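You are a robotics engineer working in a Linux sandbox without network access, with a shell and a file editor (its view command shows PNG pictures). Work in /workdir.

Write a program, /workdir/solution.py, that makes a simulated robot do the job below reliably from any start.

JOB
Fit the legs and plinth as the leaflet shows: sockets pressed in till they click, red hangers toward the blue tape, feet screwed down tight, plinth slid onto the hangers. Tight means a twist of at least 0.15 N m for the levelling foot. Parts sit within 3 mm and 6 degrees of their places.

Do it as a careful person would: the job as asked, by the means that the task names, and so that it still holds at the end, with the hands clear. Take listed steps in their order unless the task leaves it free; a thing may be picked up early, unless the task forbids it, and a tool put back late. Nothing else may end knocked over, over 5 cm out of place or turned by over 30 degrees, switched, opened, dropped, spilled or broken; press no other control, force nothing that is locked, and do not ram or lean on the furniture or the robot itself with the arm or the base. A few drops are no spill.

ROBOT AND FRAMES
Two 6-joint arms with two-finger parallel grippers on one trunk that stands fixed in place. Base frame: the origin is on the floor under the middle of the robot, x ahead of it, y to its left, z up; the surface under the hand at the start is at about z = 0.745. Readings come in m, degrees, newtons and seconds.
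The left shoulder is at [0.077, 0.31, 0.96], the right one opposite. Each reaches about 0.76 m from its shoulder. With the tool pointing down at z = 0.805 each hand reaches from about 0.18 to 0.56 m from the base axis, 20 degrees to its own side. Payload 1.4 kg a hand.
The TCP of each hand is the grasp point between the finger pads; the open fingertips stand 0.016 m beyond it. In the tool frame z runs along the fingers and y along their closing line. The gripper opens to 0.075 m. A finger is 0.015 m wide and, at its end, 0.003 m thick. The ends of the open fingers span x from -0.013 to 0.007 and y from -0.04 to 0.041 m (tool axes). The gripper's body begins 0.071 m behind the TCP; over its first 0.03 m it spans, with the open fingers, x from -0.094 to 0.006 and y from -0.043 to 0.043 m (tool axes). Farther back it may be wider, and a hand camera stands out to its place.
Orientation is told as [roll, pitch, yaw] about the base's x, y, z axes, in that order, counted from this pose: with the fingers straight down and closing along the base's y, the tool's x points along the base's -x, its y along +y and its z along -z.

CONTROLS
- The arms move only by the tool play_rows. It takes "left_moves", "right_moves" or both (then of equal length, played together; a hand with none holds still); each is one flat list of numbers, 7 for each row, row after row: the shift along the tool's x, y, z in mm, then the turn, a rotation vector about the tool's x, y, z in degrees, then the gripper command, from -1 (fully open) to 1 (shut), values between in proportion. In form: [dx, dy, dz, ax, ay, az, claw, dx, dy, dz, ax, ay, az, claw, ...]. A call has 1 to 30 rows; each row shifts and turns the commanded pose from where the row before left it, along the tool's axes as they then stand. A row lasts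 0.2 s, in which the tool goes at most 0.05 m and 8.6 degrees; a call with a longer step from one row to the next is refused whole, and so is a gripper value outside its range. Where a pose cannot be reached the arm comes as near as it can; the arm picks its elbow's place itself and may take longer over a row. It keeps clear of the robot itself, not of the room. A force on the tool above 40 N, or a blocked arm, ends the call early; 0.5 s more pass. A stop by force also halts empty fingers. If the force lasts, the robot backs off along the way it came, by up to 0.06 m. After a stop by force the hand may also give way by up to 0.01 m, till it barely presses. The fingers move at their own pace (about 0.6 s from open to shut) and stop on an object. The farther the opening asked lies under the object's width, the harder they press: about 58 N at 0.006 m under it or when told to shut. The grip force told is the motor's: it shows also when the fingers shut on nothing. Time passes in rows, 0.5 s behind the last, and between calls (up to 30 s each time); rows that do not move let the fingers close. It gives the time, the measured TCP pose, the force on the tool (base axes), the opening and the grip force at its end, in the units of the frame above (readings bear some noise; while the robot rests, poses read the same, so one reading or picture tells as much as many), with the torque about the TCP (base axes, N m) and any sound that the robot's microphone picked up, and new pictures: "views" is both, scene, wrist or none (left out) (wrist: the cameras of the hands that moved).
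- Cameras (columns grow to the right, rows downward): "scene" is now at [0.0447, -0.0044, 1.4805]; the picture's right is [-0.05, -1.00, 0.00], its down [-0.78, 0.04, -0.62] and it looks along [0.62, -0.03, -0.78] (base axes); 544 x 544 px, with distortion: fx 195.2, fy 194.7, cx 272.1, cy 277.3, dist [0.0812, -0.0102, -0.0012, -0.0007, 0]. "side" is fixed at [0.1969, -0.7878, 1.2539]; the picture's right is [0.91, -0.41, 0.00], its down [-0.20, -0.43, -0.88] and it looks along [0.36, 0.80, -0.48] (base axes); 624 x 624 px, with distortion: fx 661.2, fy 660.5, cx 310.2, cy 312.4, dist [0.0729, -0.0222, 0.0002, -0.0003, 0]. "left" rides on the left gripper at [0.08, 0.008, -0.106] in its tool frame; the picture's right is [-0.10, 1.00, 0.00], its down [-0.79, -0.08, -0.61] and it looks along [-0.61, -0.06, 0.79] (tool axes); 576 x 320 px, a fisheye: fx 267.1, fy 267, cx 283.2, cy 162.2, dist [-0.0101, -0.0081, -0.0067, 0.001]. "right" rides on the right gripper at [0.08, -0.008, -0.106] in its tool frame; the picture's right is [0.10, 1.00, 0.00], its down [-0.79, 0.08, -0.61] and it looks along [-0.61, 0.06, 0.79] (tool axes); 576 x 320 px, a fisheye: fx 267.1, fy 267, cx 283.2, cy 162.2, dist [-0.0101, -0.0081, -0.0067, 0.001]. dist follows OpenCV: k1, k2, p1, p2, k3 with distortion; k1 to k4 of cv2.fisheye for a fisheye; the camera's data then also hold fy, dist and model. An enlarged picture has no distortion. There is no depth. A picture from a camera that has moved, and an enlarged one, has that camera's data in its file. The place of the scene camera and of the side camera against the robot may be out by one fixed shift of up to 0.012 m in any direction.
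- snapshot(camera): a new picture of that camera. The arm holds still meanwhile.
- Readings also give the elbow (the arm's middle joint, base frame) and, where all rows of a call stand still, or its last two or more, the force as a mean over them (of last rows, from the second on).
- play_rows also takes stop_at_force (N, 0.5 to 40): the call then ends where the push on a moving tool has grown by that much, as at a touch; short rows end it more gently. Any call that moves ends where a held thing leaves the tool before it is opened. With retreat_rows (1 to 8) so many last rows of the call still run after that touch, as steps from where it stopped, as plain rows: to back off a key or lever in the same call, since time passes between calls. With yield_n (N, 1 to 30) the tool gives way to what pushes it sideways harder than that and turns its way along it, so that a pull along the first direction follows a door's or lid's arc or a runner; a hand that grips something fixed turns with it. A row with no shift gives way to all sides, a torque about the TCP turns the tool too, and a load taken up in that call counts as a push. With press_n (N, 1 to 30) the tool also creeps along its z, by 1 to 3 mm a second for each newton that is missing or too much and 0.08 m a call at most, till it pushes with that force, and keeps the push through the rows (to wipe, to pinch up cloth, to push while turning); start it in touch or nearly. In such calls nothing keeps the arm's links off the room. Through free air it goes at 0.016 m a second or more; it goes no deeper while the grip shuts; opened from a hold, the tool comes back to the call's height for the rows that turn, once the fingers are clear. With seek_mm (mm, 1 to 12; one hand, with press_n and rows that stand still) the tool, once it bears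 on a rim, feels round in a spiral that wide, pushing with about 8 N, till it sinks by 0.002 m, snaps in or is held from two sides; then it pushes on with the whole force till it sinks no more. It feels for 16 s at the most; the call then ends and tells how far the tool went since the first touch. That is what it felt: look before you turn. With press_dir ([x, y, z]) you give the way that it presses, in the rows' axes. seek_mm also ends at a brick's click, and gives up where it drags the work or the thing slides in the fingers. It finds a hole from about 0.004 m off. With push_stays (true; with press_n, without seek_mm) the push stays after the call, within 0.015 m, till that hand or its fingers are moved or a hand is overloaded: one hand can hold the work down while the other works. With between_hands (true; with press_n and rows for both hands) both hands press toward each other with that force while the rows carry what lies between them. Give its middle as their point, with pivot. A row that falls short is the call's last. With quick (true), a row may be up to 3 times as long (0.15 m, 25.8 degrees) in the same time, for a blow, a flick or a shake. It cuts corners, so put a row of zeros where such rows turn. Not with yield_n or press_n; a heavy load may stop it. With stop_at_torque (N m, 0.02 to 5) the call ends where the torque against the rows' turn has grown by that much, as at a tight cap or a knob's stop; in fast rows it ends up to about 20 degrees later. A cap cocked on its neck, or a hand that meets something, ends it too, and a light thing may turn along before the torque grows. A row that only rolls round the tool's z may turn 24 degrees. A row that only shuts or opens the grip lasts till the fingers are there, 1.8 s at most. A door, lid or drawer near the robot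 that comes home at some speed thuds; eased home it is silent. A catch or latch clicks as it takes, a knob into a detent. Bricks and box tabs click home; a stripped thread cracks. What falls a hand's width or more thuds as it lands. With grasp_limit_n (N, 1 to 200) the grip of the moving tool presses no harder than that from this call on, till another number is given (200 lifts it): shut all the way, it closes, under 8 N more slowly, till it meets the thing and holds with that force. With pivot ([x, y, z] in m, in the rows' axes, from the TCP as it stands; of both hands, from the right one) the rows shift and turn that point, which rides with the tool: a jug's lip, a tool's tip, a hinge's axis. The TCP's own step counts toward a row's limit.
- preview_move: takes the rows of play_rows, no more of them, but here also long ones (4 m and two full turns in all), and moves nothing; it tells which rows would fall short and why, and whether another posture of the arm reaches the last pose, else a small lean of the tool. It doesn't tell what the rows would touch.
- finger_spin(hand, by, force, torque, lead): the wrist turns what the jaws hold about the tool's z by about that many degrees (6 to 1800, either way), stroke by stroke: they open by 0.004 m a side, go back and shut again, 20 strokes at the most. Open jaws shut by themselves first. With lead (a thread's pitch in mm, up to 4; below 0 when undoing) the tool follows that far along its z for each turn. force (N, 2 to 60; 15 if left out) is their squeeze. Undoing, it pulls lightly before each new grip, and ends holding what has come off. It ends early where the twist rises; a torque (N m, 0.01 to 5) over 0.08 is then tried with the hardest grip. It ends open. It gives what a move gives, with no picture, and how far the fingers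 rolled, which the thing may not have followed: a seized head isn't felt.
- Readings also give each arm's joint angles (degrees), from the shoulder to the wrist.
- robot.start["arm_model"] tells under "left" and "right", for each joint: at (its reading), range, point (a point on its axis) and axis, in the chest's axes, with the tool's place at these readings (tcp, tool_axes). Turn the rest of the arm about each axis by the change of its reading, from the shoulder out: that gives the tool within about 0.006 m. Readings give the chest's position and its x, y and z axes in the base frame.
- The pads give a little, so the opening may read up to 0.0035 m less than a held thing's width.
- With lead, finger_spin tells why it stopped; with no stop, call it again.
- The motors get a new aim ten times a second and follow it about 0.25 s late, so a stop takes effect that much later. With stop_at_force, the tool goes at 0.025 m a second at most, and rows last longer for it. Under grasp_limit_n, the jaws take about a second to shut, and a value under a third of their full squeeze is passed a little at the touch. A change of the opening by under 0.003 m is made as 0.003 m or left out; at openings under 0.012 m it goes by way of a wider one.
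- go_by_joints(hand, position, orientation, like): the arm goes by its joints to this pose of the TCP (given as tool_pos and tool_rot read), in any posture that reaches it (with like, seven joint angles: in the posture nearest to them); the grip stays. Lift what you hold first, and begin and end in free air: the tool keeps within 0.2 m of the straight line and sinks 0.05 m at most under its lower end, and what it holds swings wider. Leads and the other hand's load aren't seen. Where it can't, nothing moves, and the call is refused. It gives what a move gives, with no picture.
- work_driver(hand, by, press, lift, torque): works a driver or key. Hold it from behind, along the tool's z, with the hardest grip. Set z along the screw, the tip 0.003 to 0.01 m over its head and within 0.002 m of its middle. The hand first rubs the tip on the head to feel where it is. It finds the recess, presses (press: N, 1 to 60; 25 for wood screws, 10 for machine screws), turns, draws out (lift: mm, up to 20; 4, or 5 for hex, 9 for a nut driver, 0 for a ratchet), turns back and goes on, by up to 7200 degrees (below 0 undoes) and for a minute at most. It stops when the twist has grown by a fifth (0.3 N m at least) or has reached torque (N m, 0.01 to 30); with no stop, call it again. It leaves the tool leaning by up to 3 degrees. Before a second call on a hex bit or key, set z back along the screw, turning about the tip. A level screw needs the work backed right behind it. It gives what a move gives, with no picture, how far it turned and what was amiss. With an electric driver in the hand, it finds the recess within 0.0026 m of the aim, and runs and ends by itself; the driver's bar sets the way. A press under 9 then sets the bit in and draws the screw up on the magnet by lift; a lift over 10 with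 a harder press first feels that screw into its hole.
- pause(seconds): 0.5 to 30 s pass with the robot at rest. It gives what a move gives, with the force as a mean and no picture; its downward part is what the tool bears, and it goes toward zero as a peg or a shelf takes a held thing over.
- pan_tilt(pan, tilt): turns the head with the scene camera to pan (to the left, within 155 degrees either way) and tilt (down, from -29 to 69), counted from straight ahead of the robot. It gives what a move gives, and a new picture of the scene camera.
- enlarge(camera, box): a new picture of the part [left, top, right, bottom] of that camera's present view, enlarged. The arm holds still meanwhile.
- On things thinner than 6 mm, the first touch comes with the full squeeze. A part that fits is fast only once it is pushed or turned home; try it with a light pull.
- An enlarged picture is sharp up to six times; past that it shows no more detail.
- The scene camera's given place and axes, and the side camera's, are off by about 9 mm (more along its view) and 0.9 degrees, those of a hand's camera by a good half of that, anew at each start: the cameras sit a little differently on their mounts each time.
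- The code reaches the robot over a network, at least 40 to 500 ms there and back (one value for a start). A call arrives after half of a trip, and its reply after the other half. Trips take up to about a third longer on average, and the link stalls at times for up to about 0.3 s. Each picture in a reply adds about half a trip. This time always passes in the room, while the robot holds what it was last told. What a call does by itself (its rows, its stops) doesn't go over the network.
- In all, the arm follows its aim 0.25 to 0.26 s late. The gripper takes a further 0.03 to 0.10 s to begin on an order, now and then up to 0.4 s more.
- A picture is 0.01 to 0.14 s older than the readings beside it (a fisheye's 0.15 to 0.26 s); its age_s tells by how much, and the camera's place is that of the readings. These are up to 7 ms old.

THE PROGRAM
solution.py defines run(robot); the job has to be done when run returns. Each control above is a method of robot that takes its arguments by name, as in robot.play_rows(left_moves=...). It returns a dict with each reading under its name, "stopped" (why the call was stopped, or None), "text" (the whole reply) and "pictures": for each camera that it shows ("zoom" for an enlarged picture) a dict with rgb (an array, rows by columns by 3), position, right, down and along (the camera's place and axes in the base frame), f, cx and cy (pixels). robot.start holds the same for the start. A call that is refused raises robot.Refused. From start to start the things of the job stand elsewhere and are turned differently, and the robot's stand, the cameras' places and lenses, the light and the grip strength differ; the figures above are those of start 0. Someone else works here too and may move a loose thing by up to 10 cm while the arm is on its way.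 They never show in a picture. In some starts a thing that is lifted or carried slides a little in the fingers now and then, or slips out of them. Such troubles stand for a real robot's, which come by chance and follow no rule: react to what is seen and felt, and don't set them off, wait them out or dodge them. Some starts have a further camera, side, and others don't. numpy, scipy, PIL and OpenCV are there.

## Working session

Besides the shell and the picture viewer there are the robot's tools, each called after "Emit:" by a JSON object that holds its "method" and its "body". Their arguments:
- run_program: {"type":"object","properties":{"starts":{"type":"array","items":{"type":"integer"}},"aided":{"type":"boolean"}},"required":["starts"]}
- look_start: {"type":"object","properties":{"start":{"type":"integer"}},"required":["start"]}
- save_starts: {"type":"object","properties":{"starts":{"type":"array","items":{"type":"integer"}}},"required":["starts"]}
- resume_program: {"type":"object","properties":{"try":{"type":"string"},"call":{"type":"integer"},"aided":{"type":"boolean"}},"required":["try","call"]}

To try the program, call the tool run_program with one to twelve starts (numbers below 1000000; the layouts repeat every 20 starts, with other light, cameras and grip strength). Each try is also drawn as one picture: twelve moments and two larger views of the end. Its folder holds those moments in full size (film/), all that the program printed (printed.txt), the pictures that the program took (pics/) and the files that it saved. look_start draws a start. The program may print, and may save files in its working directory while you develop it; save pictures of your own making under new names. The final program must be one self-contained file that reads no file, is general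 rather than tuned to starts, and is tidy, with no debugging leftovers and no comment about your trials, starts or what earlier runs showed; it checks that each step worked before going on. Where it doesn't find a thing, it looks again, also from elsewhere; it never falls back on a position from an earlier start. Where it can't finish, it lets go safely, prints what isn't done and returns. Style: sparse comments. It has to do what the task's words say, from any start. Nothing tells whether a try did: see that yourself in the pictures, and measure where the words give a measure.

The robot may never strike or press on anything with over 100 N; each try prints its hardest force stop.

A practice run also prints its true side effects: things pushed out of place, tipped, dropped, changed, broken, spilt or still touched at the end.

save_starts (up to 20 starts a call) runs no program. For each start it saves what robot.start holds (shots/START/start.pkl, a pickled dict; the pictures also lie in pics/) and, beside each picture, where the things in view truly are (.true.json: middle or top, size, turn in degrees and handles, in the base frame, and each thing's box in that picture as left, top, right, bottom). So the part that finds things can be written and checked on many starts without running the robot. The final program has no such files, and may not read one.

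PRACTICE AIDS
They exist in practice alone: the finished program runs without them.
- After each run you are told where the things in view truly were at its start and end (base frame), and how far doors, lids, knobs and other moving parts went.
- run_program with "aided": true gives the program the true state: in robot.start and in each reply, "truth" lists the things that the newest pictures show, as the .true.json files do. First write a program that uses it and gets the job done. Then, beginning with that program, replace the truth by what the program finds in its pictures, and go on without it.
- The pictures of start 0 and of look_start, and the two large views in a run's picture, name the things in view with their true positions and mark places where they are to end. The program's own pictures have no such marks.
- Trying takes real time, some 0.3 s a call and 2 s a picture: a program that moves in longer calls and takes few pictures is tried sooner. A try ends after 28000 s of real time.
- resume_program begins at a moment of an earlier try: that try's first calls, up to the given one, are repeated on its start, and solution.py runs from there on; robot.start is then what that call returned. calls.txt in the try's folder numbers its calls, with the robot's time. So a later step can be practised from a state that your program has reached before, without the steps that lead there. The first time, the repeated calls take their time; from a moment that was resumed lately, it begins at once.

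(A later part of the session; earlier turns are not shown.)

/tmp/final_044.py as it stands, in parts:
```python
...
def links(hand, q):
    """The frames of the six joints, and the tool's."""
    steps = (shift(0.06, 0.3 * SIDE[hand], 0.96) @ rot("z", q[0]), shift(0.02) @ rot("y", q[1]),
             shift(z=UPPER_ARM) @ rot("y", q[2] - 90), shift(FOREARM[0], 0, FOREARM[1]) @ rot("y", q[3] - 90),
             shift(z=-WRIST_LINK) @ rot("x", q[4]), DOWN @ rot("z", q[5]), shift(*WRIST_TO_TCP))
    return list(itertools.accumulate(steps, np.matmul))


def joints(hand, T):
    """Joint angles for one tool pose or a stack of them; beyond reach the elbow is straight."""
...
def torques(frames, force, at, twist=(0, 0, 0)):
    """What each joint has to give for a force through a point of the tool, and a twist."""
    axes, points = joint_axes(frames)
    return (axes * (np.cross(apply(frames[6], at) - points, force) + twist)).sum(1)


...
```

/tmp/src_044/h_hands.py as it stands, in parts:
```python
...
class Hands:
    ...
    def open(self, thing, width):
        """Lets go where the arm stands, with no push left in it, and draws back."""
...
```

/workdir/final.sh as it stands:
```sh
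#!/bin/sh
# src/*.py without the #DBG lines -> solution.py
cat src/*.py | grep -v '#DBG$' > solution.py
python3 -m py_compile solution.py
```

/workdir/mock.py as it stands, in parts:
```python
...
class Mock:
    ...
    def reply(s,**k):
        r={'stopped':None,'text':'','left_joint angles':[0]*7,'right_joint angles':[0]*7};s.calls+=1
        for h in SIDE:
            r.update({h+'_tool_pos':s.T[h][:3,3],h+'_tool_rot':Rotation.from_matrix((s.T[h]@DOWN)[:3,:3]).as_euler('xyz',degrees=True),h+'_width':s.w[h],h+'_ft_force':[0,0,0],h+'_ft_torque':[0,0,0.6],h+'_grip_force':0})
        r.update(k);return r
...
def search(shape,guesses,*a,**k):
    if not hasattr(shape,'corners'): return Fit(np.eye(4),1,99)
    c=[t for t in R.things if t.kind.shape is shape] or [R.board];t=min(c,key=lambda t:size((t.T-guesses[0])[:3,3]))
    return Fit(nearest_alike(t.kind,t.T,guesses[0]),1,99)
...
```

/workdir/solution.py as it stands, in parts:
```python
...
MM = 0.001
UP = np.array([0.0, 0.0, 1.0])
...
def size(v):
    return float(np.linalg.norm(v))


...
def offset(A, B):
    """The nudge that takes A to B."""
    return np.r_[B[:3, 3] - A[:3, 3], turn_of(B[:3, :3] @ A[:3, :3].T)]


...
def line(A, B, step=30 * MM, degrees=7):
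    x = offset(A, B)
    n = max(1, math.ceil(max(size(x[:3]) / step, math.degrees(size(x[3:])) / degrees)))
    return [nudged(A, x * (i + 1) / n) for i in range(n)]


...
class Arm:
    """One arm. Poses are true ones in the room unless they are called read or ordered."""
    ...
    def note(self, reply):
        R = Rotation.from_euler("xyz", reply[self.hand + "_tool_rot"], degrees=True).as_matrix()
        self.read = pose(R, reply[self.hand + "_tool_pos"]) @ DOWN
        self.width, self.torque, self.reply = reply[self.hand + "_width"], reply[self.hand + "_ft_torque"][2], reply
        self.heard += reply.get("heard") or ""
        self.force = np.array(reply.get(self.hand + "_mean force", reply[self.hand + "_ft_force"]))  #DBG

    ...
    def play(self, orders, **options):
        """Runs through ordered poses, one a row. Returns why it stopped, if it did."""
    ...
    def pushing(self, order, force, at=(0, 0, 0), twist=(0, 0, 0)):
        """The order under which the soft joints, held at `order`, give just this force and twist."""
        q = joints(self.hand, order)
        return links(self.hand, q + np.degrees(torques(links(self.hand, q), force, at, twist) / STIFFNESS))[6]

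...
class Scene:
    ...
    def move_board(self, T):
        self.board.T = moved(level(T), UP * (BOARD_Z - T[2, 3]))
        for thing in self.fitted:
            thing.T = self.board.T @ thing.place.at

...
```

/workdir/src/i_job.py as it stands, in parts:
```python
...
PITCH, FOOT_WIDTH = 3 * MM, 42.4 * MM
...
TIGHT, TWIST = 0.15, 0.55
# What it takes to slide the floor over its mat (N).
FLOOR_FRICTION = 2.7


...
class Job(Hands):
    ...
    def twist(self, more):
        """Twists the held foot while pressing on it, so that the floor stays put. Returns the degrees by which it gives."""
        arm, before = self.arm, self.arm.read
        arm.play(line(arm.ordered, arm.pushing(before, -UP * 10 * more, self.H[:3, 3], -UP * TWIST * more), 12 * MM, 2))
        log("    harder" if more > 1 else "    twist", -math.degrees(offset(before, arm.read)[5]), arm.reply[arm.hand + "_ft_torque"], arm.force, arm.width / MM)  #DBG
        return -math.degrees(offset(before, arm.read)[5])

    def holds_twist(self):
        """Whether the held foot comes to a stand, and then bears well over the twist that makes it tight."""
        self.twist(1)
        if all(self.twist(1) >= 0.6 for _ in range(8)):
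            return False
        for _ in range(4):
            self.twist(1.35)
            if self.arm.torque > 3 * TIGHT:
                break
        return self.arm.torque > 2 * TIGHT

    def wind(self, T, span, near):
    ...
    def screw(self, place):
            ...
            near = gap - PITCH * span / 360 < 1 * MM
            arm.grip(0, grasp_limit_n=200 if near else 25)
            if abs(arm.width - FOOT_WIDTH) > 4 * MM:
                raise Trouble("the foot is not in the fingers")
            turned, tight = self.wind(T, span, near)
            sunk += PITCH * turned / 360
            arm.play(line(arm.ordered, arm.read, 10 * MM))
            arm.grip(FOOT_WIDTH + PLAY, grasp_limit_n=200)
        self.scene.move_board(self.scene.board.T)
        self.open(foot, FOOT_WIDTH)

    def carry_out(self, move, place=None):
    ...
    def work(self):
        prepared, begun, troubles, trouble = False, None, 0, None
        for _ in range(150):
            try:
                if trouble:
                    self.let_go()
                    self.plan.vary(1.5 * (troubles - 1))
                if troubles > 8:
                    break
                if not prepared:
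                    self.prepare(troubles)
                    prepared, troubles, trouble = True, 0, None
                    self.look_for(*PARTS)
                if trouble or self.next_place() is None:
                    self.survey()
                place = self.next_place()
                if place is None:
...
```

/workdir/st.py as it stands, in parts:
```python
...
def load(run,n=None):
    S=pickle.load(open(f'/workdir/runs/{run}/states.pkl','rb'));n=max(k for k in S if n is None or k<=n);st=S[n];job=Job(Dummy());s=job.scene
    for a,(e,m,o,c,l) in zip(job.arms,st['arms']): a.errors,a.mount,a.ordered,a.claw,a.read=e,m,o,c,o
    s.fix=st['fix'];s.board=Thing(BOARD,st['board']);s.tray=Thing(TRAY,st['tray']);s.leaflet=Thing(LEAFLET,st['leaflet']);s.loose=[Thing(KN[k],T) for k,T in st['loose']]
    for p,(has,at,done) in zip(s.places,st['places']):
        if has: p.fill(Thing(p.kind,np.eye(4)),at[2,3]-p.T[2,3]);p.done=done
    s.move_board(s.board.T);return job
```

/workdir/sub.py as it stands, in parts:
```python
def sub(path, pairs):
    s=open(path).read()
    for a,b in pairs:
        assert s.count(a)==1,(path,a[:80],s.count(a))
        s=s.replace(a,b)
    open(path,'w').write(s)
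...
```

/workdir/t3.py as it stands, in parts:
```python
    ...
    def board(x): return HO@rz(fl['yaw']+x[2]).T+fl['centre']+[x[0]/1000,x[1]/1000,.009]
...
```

```bash
cd /workdir && for s in 484 507 574 595; do echo == $s; grep -E "twist|harder|blocked" runs/045_start$s/log.txt | awk '{ if ($0 ~ /blocked/) printf "BLOCK "; else if ($3=="twist") {gsub(/\]/,"",$7); printf "t(%s,%s) ", $4,$7} else {gsub(/\]/,"",$7); printf "H(%s,%s) ", $4,$7}} END{print ""}'; done; grep -l "arm was blocked" runs/0[34]*/log.txt | wc -l; for f in $(grep -l "harder" runs/0[234]*/log.txt); do n=$(grep -A1 "arm was blocked" $f | grep -c -E "harder|twist"); [ $n -gt 0 ] && echo $f $n $(grep -A1 "arm was blocked" $f | grep -c -E " twist"); done; python3 - <<'E'
import pickle
r=pickle.load(open('/workdir/runs/045_start461/rec.pkl','rb'))
print(type(r), len(r))
x=r[810] if isinstance(r,list) else list(r.items())[0]
print(str(x)[:1500])
E
```

```text
== 484
t(2.23,0.14) t(1.54,0.19) t(1.59,0.28) t(1.44,0.28) t(0.94,0.26) t(0.99,0.31) t(1.09,0.26) t(1.14,0.33) t(0.95,0.3) t(2.14,0.13) t(1.0,0.26) t(1.1,0.29) t(1.0,0.31) t(0.8,0.28) t(0.75,0.38) t(0.25,0.43) H(0.55,0.57) t(1.94,0.22) t(1.24,0.21) t(1.4,0.27) t(1.1,0.28) t(1.05,0.27) t(1.24,0.31) t(0.89,0.3) t(0.95,0.32) t(0.79,0.3) t(1.99,0.03) t(0.7,0.29) t(0.7,0.3) t(0.65,0.36) t(0.7,0.27) t(0.3,0.39) H(0.3,0.75) t(2.0,0.24) t(2.01,0.23) t(1.71,0.25) t(1.61,0.24) t(1.4,0.3) t(1.3,0.3) t(1.3,0.31) t(1.5,0.32) t(1.18,0.29) t(2.09,0.19) t(1.1,0.41) t(0.4,0.56) H(0.4,0.7) t(1.21,0.35) t(0.31,0.49) H(0.19,0.67) 
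== 507
t(2.08,0.15) t(1.96,0.2) t(1.78,0.24) t(1.78,0.24) t(1.6,0.28) t(1.28,0.29) t(1.48,0.31) t(1.34,0.32) t(1.5,0.33) t(2.22,0.17) t(0.95,0.41) t(0.4,0.55) H(0.45,0.69) t(2.21,0.18) t(1.86,0.28) t(1.62,0.26) t(1.56,0.27) t(1.31,0.24) t(1.31,0.32) t(0.91,0.3) t(1.16,0.34) t(1.06,0.29) t(1.85,0.09) t(1.2,0.27) t(0.8,0.35) t(0.8,0.3) t(0.65,0.29) t(0.75,0.38) t(0.2,0.43) H(0.4,0.61) t(2.0,0.14) t(1.8,0.2) t(2.0,0.21) t(1.6,0.2) t(1.6,0.24) t(1.6,0.23) t(1.7,0.23) t(1.4,0.27) t(1.7,0.23) t(2.3,0.17) t(0.3,0.46) H(0.3,0.76) t(2.47,0.17) t(1.89,0.25) t(1.59,0.3) t(1.71,0.33) t(1.52,0.3) t(1.5,0.32) t(1.51,0.3) t(1.31,0.28) t(1.5,0.26) t(1.29,0.38) t(0.2,0.58) H(0.19,0.78) 
== 574
t(2.17,0.14) t(1.99,0.18) t(2.01,0.24) t(1.5,0.24) t(1.6,0.27) t(1.5,0.28) t(1.39,0.31) t(1.49,0.3) t(1.4,0.3) t(2.29,0.21) t(0.83,0.4) t(0.31,0.47) H(0.49,0.63) t(2.06,0.25) t(1.46,0.33) t(1.53,0.29) t(1.22,0.32) t(1.46,0.33) t(1.52,0.28) t(1.16,0.39) t(0.4,0.45) H(0.54,0.63) t(2.02,0.23) t(2.11,0.22) t(1.7,0.24) t(1.69,0.2) t(1.4,0.28) t(1.61,0.28) t(1.5,0.33) t(1.39,0.3) t(1.4,0.28) t(2.06,0.22) t(0.2,0.46) H(0.29,0.72) t(2.1,0.18) t(1.7,0.29) t(1.6,0.29) t(1.6,0.24) t(1.5,0.26) t(1.6,0.31) t(1.5,0.27) t(1.5,0.31) t(1.3,0.31) t(1.0,0.45) t(-0.0,0.53) H(1.4,0.5) 
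== 595
t(2.06,0.19) t(1.5,0.19) t(1.77,0.26) t(1.57,0.23) t(1.4,0.26) t(1.27,0.28) t(1.27,0.31) t(1.27,0.32) t(1.17,0.33) t(2.02,0.14) t(1.49,0.28) t(1.19,0.34) t(0.92,0.36) t(0.26,0.45) H(0.6,0.65) t(1.99,0.21) t(1.91,0.23) t(1.8,0.23) t(1.6,0.23) t(1.6,0.33) t(1.71,0.25) t(1.3,0.3) t(1.39,0.24) t(1.31,0.29) t(1.99,0.2) t(0.9,0.4) t(0.1,0.53) H(0.19,0.74) t(1.59,0.23) t(1.7,0.24) t(1.39,0.25) t(1.2,0.31) t(1.3,0.29) t(1.2,0.29) t(1.1,0.31) t(1.2,0.32) t(0.2,0.47) H(0.2,0.68) t(2.41,0.22) t(1.81,0.21) t(1.82,0.26) t(1.7,0.26) t(1.61,0.29) t(1.6,0.31) t(1.3,0.29) t(1.41,0.3) t(1.3,0.29) t(2.18,0.23) t(0.8,0.38) t(0.3,0.52) H(0.39,0.64) 
4
runs/045_start461/log.txt 286 43
<class 'list'> 2307
{'call': 'play_rows', 'args': {'left_moves': [0.13745030064504782, -0.16139235346990244, 0.20137622618598972, 0.3501500641856979, -0.007540441446373804, 0.5505602121696336, 1.0]}, 'stopped': None, 'text': "clock: 1350.2\nleft_tool_pos: [0.5504, 0.0512, 0.8688]\nleft_tool_rot: [1.0, -45.4, -16.5]\nleft_ft_force: [0.7, 0.3, 9.3]\nleft_ft_torque: [-0.11, 0.02, 0.32]\nleft_width: 0.0431\nleft_grip_force: 58.5\nleft_joint angles: [29.2, 37.6, 0.0, 89.4, 8.4, 100.0, 9.0]\nleft_elbow: [0.2179, 0.2119, 1.1688]\nright_tool_pos: [0.1002, -0.5349, 0.9829]\nright_tool_rot: [-0.1, 0.1, -79.7]\nright_ft_force: [-0.2, 0.7, 0.4]\nright_ft_torque: [-0.01, 0.02, 0.03]\nright_width: 0.0566\nright_grip_force: 0.0\nright_joint angles: [-80.2, 2.3, 0.0, 101.6, 76.2, 90.1, -0.5]\nright_elbow: [0.0648, -0.33, 1.2242]\nleft joints allow a turn about the tool's z of: [130.0, -110.0]\nchest position: [-0.0001, -0.0, 0.9601]\nchest axes: [[1.0, 0.0, 0.0002], [0.0, 1.0, 0.0], [-0.0002, 0.0, 1.0]]\nhead pan, tilt: [-0.9, 49.1]\nstops so far: 1", 'clock': 1350.2, 'left_tool_pos': [0.5504, 0.0512, 0.8688], 'left_tool_rot':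 [1.0, -45.4, -16.5], 'left_ft_force': [0.7, 0.3, 9.3], 'left_ft_torque': [-0.11, 0.02, 0.32], 'left_width': 0.0431, 'left_grip_force': 58.5, 'left_joint angles': [29.2, 37.6, 0.0, 89.4, 8.4, 100.0, 9.0], 'left_elbow': [0.2179, 0.2119, 1.1688], 'right_tool_pos': [0.1002, -0.5349, 0.9829], 'right_tool_rot': [-0.1, 0.1, -79.7], 'right_ft_force': [-0.2, 0.7, 0.4], 'right_ft_torque': [-0.01, 0
```

```bash
cd /workdir && cat > /tmp/blk.py <<'E'
import pickle, numpy as np, re
from scipy.spatial.transform import Rotation as Ro
r=pickle.load(open('/workdir/runs/045_start461/rec.pkl','rb'))
D=np.diag([-1.,1,-1])
def P(x,h):
    T=np.eye(4);T[:3,:3]=Ro.from_euler('xyz',x[h+'_tool_rot'],degrees=True).as_matrix()@D;T[:3,3]=x[h+'_tool_pos'];return T
order={}
out=[]
for i,x in enumerate(r):
    if x['call']=='go_by_joints':
        a=x['args'];h=a['hand']
        order[h]=P({h+'_tool_rot':a['orientation'],h+'_tool_pos':a['position']},h)
    if x['call']=='play_rows':
        for h in('left','right'):
            m=x['args'].get(h+'_moves')
            if not m or h not in order: continue
            rows=np.array(m).reshape(-1,7);T=order[h]
            st=x['stopped'] or ''
            n=int(re.search(r'row (\d+)',st).group(1)) if 'row' in st else len(rows)
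            for row in rows[:n]:
                S=np.eye(4);S[:3,:3]=Ro.from_rotvec(row[3:6],degrees=True).as_matrix();S[:3,3]=row[:3]/1000;T=T@S
            order[h]=T
            R=P(x,h)
            d=np.linalg.norm(T[:3,3]-R[:3,3])*1000;a=np.degrees(Ro.from_matrix(T[:3,:3].T@R[:3,:3]).magnitude())
            if d>50 or 'blocked' in st: out.append((i,'blocked' in st,round(d),round(a,1),n,len(rows),round(np.degrees(np.arccos(-R[2,2])))))
ok=np.array([o[2:4] for o in out if not o[1]]);b=np.array([o[2:4] for o in out if o[1]])
print('ok',len(ok),np.percentile(ok,[50,90,99,100],axis=0).T);print('blocked',len(b),np.percentile(b,[0,1,10,50,100],axis=0).T)
for o in out[:75]:print(o)
E
python3 /tmp/blk.py
```

```text
ok 238 [[ 87.     98.    105.26  125.   ]
 [ 15.9    17.9    19.489  22.2  ]]
blocked 287 [[ 98.   109.58 118.6  132.   177.  ]
 [ 16.3   19.    20.6   24.1   29.6 ]]
(775, False, 51, np.float64(9.0), 4, 4, 45)
(776, False, 58, np.float64(10.7), 30, 30, 46)
(777, False, 51, np.float64(9.4), 5, 5, 45)
(786, False, 51, np.float64(9.2), 4, 4, 45)
(787, False, 59, np.float64(11.2), 30, 30, 46)
(788, False, 52, np.float64(9.8), 5, 5, 46)
(798, False, 51, np.float64(9.0), 4, 4, 45)
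(799, False, 70, np.float64(14.0), 14, 30, 46)
(802, False, 83, np.float64(15.0), 9, 9, 46)
(803, False, 87, np.float64(15.7), 2, 2, 46)
(804, False, 87, np.float64(15.3), 1, 1, 45)
(805, False, 87, np.float64(15.8), 1, 1, 45)
(806, False, 87, np.float64(15.9), 1, 1, 46)
(807, False, 87, np.float64(15.9), 1, 1, 46)
(808, False, 88, np.float64(15.8), 1, 1, 45)
(809, False, 87, np.float64(15.9), 1, 1, 45)
(810, False, 88, np.float64(15.9), 1, 1, 45)
(811, True, 127, np.float64(23.6), 3, 3, 48)
(813, True, 126, np.float64(23.3), 12, 12, 49)
(815, True, 128, np.float64(23.6), 12, 12, 50)
(817, True, 129, np.float64(23.6), 12, 12, 50)
(833, False, 60, np.float64(10.4), 4, 4, 45)
(834, False, 70, np.float64(14.6), 3, 30, 47)
(837, False, 77, np.float64(14.2), 9, 9, 45)
(838, False, 83, np.float64(15.2), 2, 2, 45)
(839, False, 84, np.float64(15.5), 1, 1, 45)
(840, False, 83, np.float64(15.4), 1, 1, 45)
(841, False, 110, np.float64(20.0), 3, 3, 44)
(842, True, 122, np.float64(23.2), 1, 1, 46)
(844, True, 118, np.float64(22.0), 11, 11, 47)
(846, True, 123, np.float64(22.3), 12, 12, 48)
(862, False, 59, np.float64(10.6), 4, 4, 45)
(863, False, 69, np.float64(15.2), 3, 25, 47)
(866, False, 81, np.float64(14.6), 9, 9, 45)
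(867, False, 85, np.float64(15.5), 1, 1, 45)
(868, False, 86, np.float64(15.7), 1, 1, 45)
(869, True, 125, np.float64(23.9), 3, 3, 47)
(871, True, 121, np.float64(22.4), 12, 12, 48)
(873, True, 124, np.float64(22.7), 12, 12, 48)
(875, True, 126, np.float64(23.1), 12, 12, 49)
(891, False, 71, np.float64(12.1), 4, 4, 46)
(892, False, 78, np.float64(15.8), 3, 20, 47)
(895, False, 90, np.float64(15.8), 9, 9, 46)
(896, False, 95, np.float64(16.6), 1, 1, 46)
(897, False, 95, np.float64(16.7), 1, 1, 46)
(898, True, 135, np.float64(24.9), 4, 4, 48)
(900, True, 131, np.float64(23.2), 12, 12, 48)
(902, True, 132, np.float64(23.3), 12, 12, 48)
(904, True, 131, np.float64(23.4), 12, 12, 48)
(913, False, 69, np.float64(11.7), 4, 4, 45)
(914, False, 76, np.float64(15.9), 3, 20, 47)
(917, False, 90, np.float64(15.5), 9, 9, 46)
(918, False, 95, np.float64(16.6), 1, 1, 46)
(919, True, 132, np.float64(23.9), 4, 4, 47)
(921, True, 128, np.float64(23.0), 12, 12, 47)
(923, True, 129, np.float64(22.9), 12, 12, 47)
(925, True, 129, np.float64(22.9), 12, 12, 47)
(934, False, 71, np.float64(11.8), 4, 4, 46)
(935, False, 78, np.float64(16.3), 3, 20, 47)
(938, False, 89, np.float64(15.5), 9, 9, 46)
(939, False, 95, np.float64(16.4), 1, 1, 45)
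(940, False, 94, np.float64(16.7), 1, 1, 45)
(941, True, 132, np.float64(23.9), 3, 3, 46)
(943, True, 128, np.float64(22.8), 12, 12, 46)
(945, True, 128, np.float64(22.6), 12, 12, 46)
(947, True, 128, np.float64(22.8), 12, 12, 46)
(957, False, 70, np.float64(11.7), 4, 4, 45)
(958, False, 76, np.float64(15.6), 3, 20, 46)
(961, False, 91, np.float64(15.8), 9, 9, 46)
(962, False, 94, np.float64(16.5), 1, 1, 46)
(963, False, 95, np.float64(16.6), 1, 1, 46)
(964, True, 132, np.float64(24.2), 3, 3, 47)
(966, True, 128, np.float64(22.8), 12, 12, 47)
(968, True, 128, np.float64(22.9), 12, 12, 47)
(970, True, 128, np.float64(23.1), 12, 12, 47)
```

```bash
cd /workdir && cat >> /tmp/blk.py <<'E'
import sys; sys.path.insert(0,'/workdir')
import importlib.util
spec=importlib.util.spec_from_file_location('s','/tmp/final_044.py');s=importlib.util.module_from_spec(spec);spec.loader.exec_module(s)
order={};rows_=[]
for i,x in enumerate(r):
    if x['call']=='go_by_joints':
        a=x['args'];h=a['hand']
        order[h]=P({h+'_tool_rot':a['orientation'],h+'_tool_pos':a['position']},h)
    if x['call']=='play_rows':
        for h in('left','right'):
            m=x['args'].get(h+'_moves')
            if not m or h not in order: continue
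            rows=np.array(m).reshape(-1,7);T=order[h]
            st=x['stopped'] or ''
            n=int(re.search(r'row (\d+)',st).group(1)) if 'row' in st else len(rows)
            for row in rows[:n]:
                S=np.eye(4);S[:3,:3]=Ro.from_rotvec(row[3:6],degrees=True).as_matrix();S[:3,3]=row[:3]/1000;T=T@S
            order[h]=T
            R=P(r[i-1] if 'blocked' in st else x,h)
            dq=s.joints(h,T)-s.joints(h,R)
            d=np.linalg.norm(T[:3,3]-R[:3,3])*1000
            if d>50 or 'blocked' in st: rows_.append(['blocked' in st,i,d,*dq,np.degrees(np.arccos(-R[2,2])), np.abs(s.torques(s.links(h,s.joints(h,R)),s.UP,(0,0,0.03))[3])])
A=np.array(rows_);np.set_printoptions(precision=2,suppress=True,linewidth=150)
print('=====')
print('ok');print(np.percentile(np.abs(A[A[:,0]==0][:,2:]),[50,90,99,100],axis=0))
print('blocked');print(np.percentile(np.abs(A[A[:,0]==1][:,2:]),[0,1,5,10,50,100],axis=0))
B=A[A[:,0]==1];print(B[np.argsort(B[:,2])[:12]])
O=A[A[:,0]==0];print(O[np.argsort(-O[:,2])[:12]])
E
python3 /tmp/blk.py | sed -n '/=====/,$p'
```

```text
=====
ok
[[ 87.32   0.39   3.6    2.72   7.59   3.78   1.34  47.12   0.15]
 [ 97.59   1.12   4.38   6.02   8.84   8.5    6.94  67.72   0.18]
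 [105.15   1.63   4.84  12.91  10.25  10.39   7.96  69.5    0.22]
 [125.05   1.8    5.43  14.23  11.08  10.98   8.03  72.22   0.24]]
blocked
[[ 97.15   0.01   3.56   2.55   8.76   0.96   0.35  44.43   0.13]
 [108.58   0.39   4.47   2.9    9.51   3.27   0.72  45.23   0.14]
 [111.77   0.39   4.65   2.96   9.91   4.26   1.35  45.56   0.15]
 [113.81   0.39   4.72   2.99  10.38   4.81   1.48  46.34   0.15]
 [130.42   0.53   5.94   3.77  11.55   6.24   2.1   62.6    0.16]
 [178.91   0.53   6.48   4.31  18.77   9.22   3.4   74.     0.25]]
[[   1.   1846.     97.15   -0.01    3.56    2.55    9.57   -0.96    0.35   61.38    0.21]
 [   1.   1399.    102.32   -0.39    4.48    2.81    8.76   -6.14    1.9    59.29    0.16]
 [   1.   1421.    105.06   -0.39    4.54    2.86    9.11   -6.03    1.94   60.05    0.16]
 [   1.   1964.    109.15   -0.39    4.43    2.93   10.44   -5.46    1.41   63.13    0.19]
 [   1.   1448.    109.27   -0.39    4.59    2.91    9.89   -6.23    1.48   68.82    0.17]
 [   1.   1942.    109.7    -0.39    4.44    2.94   10.48   -5.47    1.4    63.44    0.19]
 [   1.   1450.    110.08   -0.39    4.6     2.92    9.98   -6.17    1.5    68.66    0.18]
 [   1.   1496.    110.34   -0.39    4.65    2.94    9.86   -6.28    1.47   69.29    0.17]
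 [   1.    842.    110.4    -0.53    5.4     3.49    9.39   -6.38    3.3    44.43    0.13]
 [   1.   1920.    110.44   -0.39    4.47    2.95   10.49   -5.41    1.46   63.01    0.19]
 [   1.   1696.    110.86   -0.39    4.71    2.93    9.69   -6.35    1.33   69.23    0.17]
 [   1.   1875.    111.29   -0.39    4.51    2.96   10.48   -5.45    1.41   63.33    0.19]]
[[   0.   2284.    125.05   -0.53    5.43    4.39   10.41   -6.28    2.3    47.55    0.15]
 [   0.    841.    109.92   -0.56    5.13    3.95    9.09   -5.81    1.98   44.43    0.13]
 [   0.   1362.    106.04    1.8     4.01    2.18   11.08   -8.49    2.95   72.22    0.24]
 [   0.   1874.    103.64   -0.4     3.99    3.12    9.71   -4.26    0.89   63.33    0.19]
 [   0.   1896.    103.52   -0.51    3.87    3.21    9.9    -3.78    0.8    63.53    0.19]
 [   0.   1770.    103.25    1.66    2.52    5.37    7.39  -10.04    4.83   69.49    0.21]
 [   0.   1919.    102.88   -0.44    3.99    2.96    9.98   -3.96    0.8    63.01    0.19]
 [   0.   1722.    102.69    1.26    2.81    4.24    8.74   -7.53    4.99   69.25    0.22]
 [   0.   1941.    102.47   -0.36    4.1     2.83    9.9    -4.24    0.89   63.44    0.19]
 [   0.   1598.    102.35    1.12   -0.03   12.31    0.39   -9.44    5.87   69.36    0.18]
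 [   0.   1578.    101.66   -0.44    4.39    2.44    9.39   -4.07    1.14   67.31    0.17]
 [   0.   1493.    101.23    1.36    0.41   11.49    0.28  -10.45    6.26   69.5     0.17]]
```

```bash
cd /workdir && for d in runs/03[0-9]_* runs/04[0-9]_*; do [ -f $d/calls.txt ] && echo -n "$(basename $d):$(wc -l < $d/calls.txt)/$(tail -1 $d/calls.txt | grep -oE '[0-9]+\.[0-9]+' | head -1)  "; done; echo; tail -2 runs/044_start835/calls.txt; grep -n "3600" exp/dev.py; cat src/h_hands.py | head -60
```

```text
033_start1006:74/168.0  033_start1010:70/117.7  033_start1012:62/104.0  033_start1020:57/145.5  033_start1024:68/157.4  033_start1054:62/131.4  033_start1063:67/128.7  033_start1065:68/113.1  033_start1068:60/125.1  033_start1071:60/126.1  033_start1074:68/140.5  033_start1079:59/144.7  034_start1006:1118/1893.1  034_start1020:1118/1875.0  034_start1063:1212/2067.8  034_start1068:1167/1974.3  034_start1071:1138/2076.6  034_start1079:1242/2185.3  034_start301:1666/3316.8  034_start416:1215/2000.0  034_start417:1176/1860.5  034_start418:1169/1909.2  035_start1006:96/211.8  035_start1063:93/210.1  035_start301:95/242.5  035_start417:93/182.6  036_start520:1088/1797.2  036_start541:1352/2360.0  036_start562:1246/1918.5  036_start583:741/1255.5  036_start604:1141/2168.8  036_start625:1261/2515.6  036_start646:1123/2324.6  036_start667:1114/1886.1  036_start688:1198/2118.4  036_start709:1066/1760.7  037_start688:135/245.5  038_start688:204/361.9  039_start688:199/352.9  040_start688:258/414.1  041_start583:532/890.3  042_start583:535/894.0  043_start201:201/353.5  043_start210:198/391.6  043_start214:190/394.3  043_start688:183/362.9  044_start730:1162/1978.6  044_start751:1113/1950.4  044_start772:1224/2075.5  044_start793:1161/2023.0  044_start814:1174/2077.5  044_start835:1079/1824.5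  044_start856:1192/1918.2  044_start877:1118/1949.7  044_start898:1162/2321.9  044_start919:1144/1907.9  045_start461:2306/3600.9  045_start484:1249/2375.6  045_start507:1203/2015.5  045_start574:1279/2267.9  045_start595:1157/1922.1  
1078 1824.3 s enlarge
1079 1824.5 s enlarge


# ---------------------------------------------------------------- looking, taking and putting down

# The height at which the hand passes over any loose part, seen or not.
OVER_ALL = 0.875


def viewpoint(target, distance, yaw, lean, cant):
    """The tool pose at which the hand's camera has the target just beside the fingers."""
    T = pointing((0, 0, 0), yaw, lean, cant)
    return moved(T, target - apply(T, np.array([0.08, 0, -0.106]) + distance * np.array([-0.37, 0, 0.93])))


def ready(arm):
    return pointing((0.27, 0.33 * SIDE[arm.hand], 0.98), 10 * SIDE[arm.hand], 8)


def backed(tool, distance):
    """The tool drawn up from a part, with no shift along the fingers' closing line."""
    return moved(tool, unit(UP - tool[:3, 1] * tool[2, 1]) * distance)


def standoff(thing, tool):
    """How far the tool has to rise for its fingertips to be clear of the thing."""
    tips = apply(tool, [[7 * MM, 0, 16 * MM], [-4 * MM, 0, 16 * MM]])[:, 2].min()
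    return max(35 * MM, apply(thing.T, thing.kind.shape.corners)[:, 2].max() - tips + 14 * MM)


class Hands:
    """One arm works at a time, while the other waits beside the robot."""

    def __init__(self, robot):
        self.robot, self.scene = robot, Scene(robot)
        self.arms = [Arm(robot, hand) for hand in SIDE]
        self.plan = Planner(self.scene, self.arms)
        self.arm = self.held = self.H = self.H_taken = self.held_width = None

    def go(self, orders, **options):
        stop = self.arm.play(orders, **options)
        if self.held and self.arm.width < self.held_width - 6 * MM:
            self.held.T, self.held = self.arm.pose @ self.H, None
            raise Trouble("the part has slipped out")
        if stop and stop != "out of reach":
            raise Trouble(stop)

    def glide(self, T, step=15 * MM):
        self.go(line(self.arm.ordered, self.arm.aim(T), step, 6))

    def outline(self):
        """Balls round the hand and what it holds."""
        balls = hand_balls(self.arm.hand, self.arm.width, max(self.arm.width, 0.0375 * (1 - self.arm.claw)))
        if self.held:
            P = apply(self.H, self.held.kind.shape.points[::5])
            balls = np.r_[balls, np.c_[P, np.zeros(len(P))]]
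        return balls

    def travel(self, goal):
        arm, sag = self.arm, 22 * MM if self.held and self.held.kind is PLINTH else 11 * MM
        for tolerance in sag + np.array([0, 10, 10]) * MM:
```

```bash
cd /workdir && cp -r src /tmp/src_045 && python3 - <<'E'
from sub import *
sub('src/i_job.py', [
('''# What it takes to slide the floor over its mat (N).
FLOOR_FRICTION = 2.7
''','''# An order much farther than this from where the hand stands makes the arm stop as blocked.
FARTHEST_ORDER = 90 * MM
# What it takes to slide the floor over its mat (N).
FLOOR_FRICTION = 2.7
# The time after which the job is given up (s).
PATIENCE = 4500
'''),
('''        arm.play(line(arm.ordered, arm.pushing(before, -UP * 10 * more, self.H[:3, 3], -UP * TWIST * more), 12 * MM, 2))
''','''        for down in np.arange(10 * more, 3, -0.5):
            order = arm.pushing(before, -UP * down, self.H[:3, 3], -UP * TWIST * more)
            if size(offset(before, order)[:3]) < FARTHEST_ORDER:
                break
        arm.play(line(arm.ordered, order, 12 * MM, 2))
'''),
('''        for _ in range(4):
            self.twist(1.35)
            if self.arm.torque > 3 * TIGHT:
                break
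        return self.arm.torque > 2 * TIGHT
''','''        borne = self.arm.torque
        for _ in range(4):
            self.twist(1.35)
            borne = max(borne, self.arm.torque)
            if borne > 3 * TIGHT:
                break
        return borne > 2 * TIGHT
'''),
('''        self.scene.move_board(self.scene.board.T)
        self.open(foot, FOOT_WIDTH)
''','''        place.tries += not place.done
        self.scene.move_board(self.scene.board.T)
        self.open(foot, FOOT_WIDTH)
'''),
('''                if troubles > 8:
''','''                if troubles > 8 or max(arm.reply["clock"] for arm in self.arms) > PATIENCE:
'''),
])
E
grep -n "tries" src/*.py; sed -n '/def clear/,/^$/p;/def fill/,/^$/p' src/*.py; grep -n clock mock.py | head; ./final.sh && python3 /tmp/unused.py; awk 'length>132' solution.py; (time timeout 500 python3 mock.py 1 15) 2>&1 | tail -8
```

```text
src/d_arm.py:164:    def settle(self, T, tolerance=1.0 * MM, tries=3):
src/d_arm.py:167:        for _ in range(tries):
src/e_kinds.py:85:        self.thing, self.at, self.done, self.tries = None, self.T, False, 0
src/f_scene.py:290:            if place.tries and not place.thing and (place.base is None or place.base.thing):
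src/f_scene.py:351:            way, tries = unit(view.rays(u)), []
src/f_scene.py:354:                tries.append(slide(kind.shape, T, view, blockers[-1:], 30 if kind is PLINTH else 14))
src/f_scene.py:355:            slid += [(score * self.agreement(kind, T, view, free), T) for score, T in sorted(tries, key=lambda s: -s[0])[:5]]
src/g_plan.py:314:            return sum(min(60, (cost + extra.get(p.kind, 0)).min()) * max(1, p.tries) for p, cost in zip(todo, strains))
src/i_job.py:232:        place.tries = max(1, place.tries)
src/i_job.py:250:            self.slide_home(seat, bear, 2 + 2 * min(place.tries, 4))
src/i_job.py:267:            place.done = miss[2] < (3.5 * MM if clicked else 1 * MM * (place.tries > 1))
src/i_job.py:269:            place.done = min(miss[2], (miss[2] + felt) / 2) < (1.5 + 0.7 * place.tries) * MM and lean < 5
src/i_job.py:294:        place.tries += 1
src/i_job.py:300:        if (self.height(seat) > TOUCH[place.kind] - 2 * MM or place.tries % 4 == 0) and self.draw_out(place, place.T, bear):
src/i_job.py:384:        place.tries += not place.done
src/i_job.py:438:        if abs(off) < 1.5 * MM or place.tries > 4 or move.cost >= GRAZING:
src/i_job.py:441:        place.tries += 1
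src/i_job.py:461:        if (not place.thing or place.tries > 1) and sum(p.done for p in self.scene.places) >= 2 and self.shift_board():
    def fill(self, thing, height):
        self.thing, self.at, thing.place = thing, raised(self.T, max(0, height)), self

    def clear(self):
        self.thing.place = None
        self.thing, self.at, self.done = None, self.T, False

17:        s.board=[t for t in s.things if t.kind is BOARD][0];s.cmd={h:Arm(s,h).read for h in SIDE};s.T=dict(s.cmd);s.w={h:.075 for h in SIDE};s.held={};s.on={};s.clock=0;s.calls=0;s.pics=0;s.hits=set();s.P=places()
33:        (key,rows),=k.items();h=key[:-6];rows=np.reshape(rows,(-1,7));extra={};s.clock+=.7+.2*len(rows)
92:    print(n,f'{time.time()-t0:.0f}s sim {R.clock:.0f} calls {R.calls} pics {R.pics} done {sum(p.done for p in JOB.scene.places)}:',' '.join(o[:60] if 'Traceback' not in o else o[-400:] for o in OUT)[:700],flush=True)
attrs never read set()
globals once []
undefined set()
    if troubles > 8 or max(arm.reply["clock"] for arm in self.arms) > PATIENCE:
                       ~~~^^^^^^^^^^^^^^^^^^^^^^^^^^^^^^^^^^^^^^^^^
  File "/workdir/src/i_job.py", line 512, in <genexpr>
    if troubles > 8 or max(arm.reply["

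real	0m5.962s
user	0m5.898s
sys	0m0.128s
```

```bash
cd /workdir && sed -n 14,32p mock.py | cut -c1-260; python3 - <<'E'
import pickle,glob,collections
r=pickle.load(open('/workdir/runs/045_start595/rec.pkl','rb'))
print(collections.Counter((x['call'],'clock' in x) for x in r))
s=pickle.load(open(sorted(glob.glob('/workdir/shots/*/start.pkl'))[0],'rb'));print(s['clock'],type(s['clock']))
E
grep -n "note(" src/*.py
```

```text
class Mock:
    def __init__(s,n):
        s.start=pickle.load(open(f'shots/{n}/start.pkl','rb'));s.things=[Thing(KN[k],T) for k,T in pickle.load(open(f'shots/scene{n}.pkl','rb'))]
        s.board=[t for t in s.things if t.kind is BOARD][0];s.cmd={h:Arm(s,h).read for h in SIDE};s.T=dict(s.cmd);s.w={h:.075 for h in SIDE};s.held={};s.on={};s.clock=0;s.calls=0;s.pics=0;s.hits=set();s.P=places()
    def reply(s,**k):
        r={'stopped':None,'text':'','left_joint angles':[0]*7,'right_joint angles':[0]*7};s.calls+=1
        for h in SIDE:
            r.update({h+'_tool_pos':s.T[h][:3,3],h+'_tool_rot':Rotation.from_matrix((s.T[h]@DOWN)[:3,:3]).as_euler('xyz',degrees=True),h+'_width':s.w[h],h+'_ft_force':[0,0,0],h+'_ft_torque':[0,0,0.6],h+'_grip_force':0})
        r.update(k);return r
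    class Refused(Exception): pass
    def go_by_joints(s,hand,position,orientation,like):
        s.cmd[hand]=s.T[hand];return s.reply()
    def enlarge(s,camera,box):
        s.pics+=1;return s.reply(pictures={'zoom':dict(rgb=np.zeros((8,8,3)),f=1,cx=4,cy=4)})
    def seat(s,t):
        for p in s.P:
            T=s.board.T@p.T
            if p.kind is t.kind and size((t.T-T)[:2,3])<.03 and t.T[2,2]>.9: return T
    def play_rows(s,stop_at_torque=None,grasp_limit_n=None,**k):
Counter({('play_rows', True): 849, ('enlarge', False): 293, ('go_by_joints', True): 9, ('snapshot', False): 6, ('start', True): 1})
0.0 <class 'float'>
src/d_arm.py:82:        self.note(robot.start)
src/d_arm.py:86:    def note(self, reply):
src/d_arm.py:139:            self.note(reply)
src/d_arm.py:152:            self.note(self.robot.go_by_joints(hand=self.hand, position=order[:3, 3].tolist(), orientation=euler.tolist(),
```

```bash
cd /workdir && sed -i "s/r={'stopped':None,'text':''/r={'clock':s.clock,'stopped':None,'text':''/" mock.py && (time timeout 500 python3 mock.py 1 15) 2>&1 | tail -8; python3 - <<'E'
import pickle, numpy as np, sys
sys.path.insert(0,'/workdir')
import solution as s
from scipy.spatial.transform import Rotation as Ro
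for run,idx in (('045_start461',[810,839,897,1398,1845]),):
    r=pickle.load(open(f'/workdir/runs/{run}/rec.pkl','rb'))
    for i in idx:
        x=r[i];h='left' if 'left_moves' in x['args'] else 'right'
        arm=s.Arm.__new__(s.Arm);arm.hand=h;arm.heard='';arm.note(x)
        at=arm.read[:3,:3].T@np.array([0,0,-0.022])+[0.0015,0,0.01]
        for more in (1,1.35):
            for down in np.arange(10*more,3,-0.5):
                o=arm.pushing(arm.read,-s.UP*down,at,-s.UP*s.TWIST*more)
                d=s.size(s.offset(arm.read,o)[:3])
                if d<s.FARTHEST_ORDER:break
            print(i,more,down,round(d*1000),np.round(s.joints(h,o)-s.joints(h,arm.read),1))
E
./final.sh; python3 /tmp/unused.py; awk 'length>132' solution.py; grep -n -E "DBG|dbg\(|log\(|traceback" solution.py | head; wc -l solution.py; md5sum solution.py; cp solution.py /tmp/final_046.py; cp -r src /tmp/src_046
```

```text
1 42s sim 1520 calls 929 pics 267 done 15: Lso1 Lso~9 Rso1 Rha~1 DRAG right [-80.  20.   0.   0.   0. -20.] Lso~8 Rso1 Lso9 Lpo8 Lpo~8 Rpo0 Lpo5 Lpo~39 Lpo~18 Rpo0 Rha~21 Lha12 Rha3 Rfo18 Rfo2 Rfo6 Rfo1 Rpl12
15 25s sim 1312 calls 800 pics 237 done 15: Lso0 Lso0 Lso2 Lso~12 Lso1 Lpo0 Lpo1 Lpo0 Lpo0 Rha7 Rha~8 Rha1 Lfo6 Rfo3 Rfo3 Rfo3 Rpl0

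real	1m7.110s
user	1m5.576s
sys	0m0.541s
810 1 10.0 88 [-0.4  3.8  2.7  8.6 -3.3  2.3]
810 1.35 10.0 88 [-0.5  3.8  2.7  8.6 -4.2  3.1]
839 1 10.0 83 [-0.4  4.   2.6  7.  -4.8  2.4]
839 1.35 10.5 88 [-0.5  4.2  2.7  7.4 -5.7  3.3]
897 1 9.0 86 [-0.4  3.9  2.5  7.5 -3.8  2.4]
897 1.35 9.0 87 [-0.5  3.9  2.5  7.5 -4.6  3.2]
1398 1 8.5 88 [-0.4  3.8  2.4  7.4 -5.6  1.8]
1398 1.35 8.5 89 [-0.5  3.8  2.4  7.4 -6.5  2.4]
1845 1 7.0 87 [-0.4  3.3  2.2  8.2 -3.6  1.7]
1845 1.35 7.0 88 [-0.5  3.3  2.2  8.2 -4.6  2.2]
attrs never read set()
globals once []
undefined set()
343:        self.tone = np.log(cv2.GaussianBlur(self.rgb, (0, 0), 0.9) + 30)
873:        r, g, b = np.moveaxis(np.log((cv2.GaussianBlur(self.rgb, (0, 0), 1.0) + 8) / (np.median(wood, axis=0) + 8)), 2, 0)
2453 solution.py
ca4dd0f4cbdbfab163e853cb20f17941  solution.py
```

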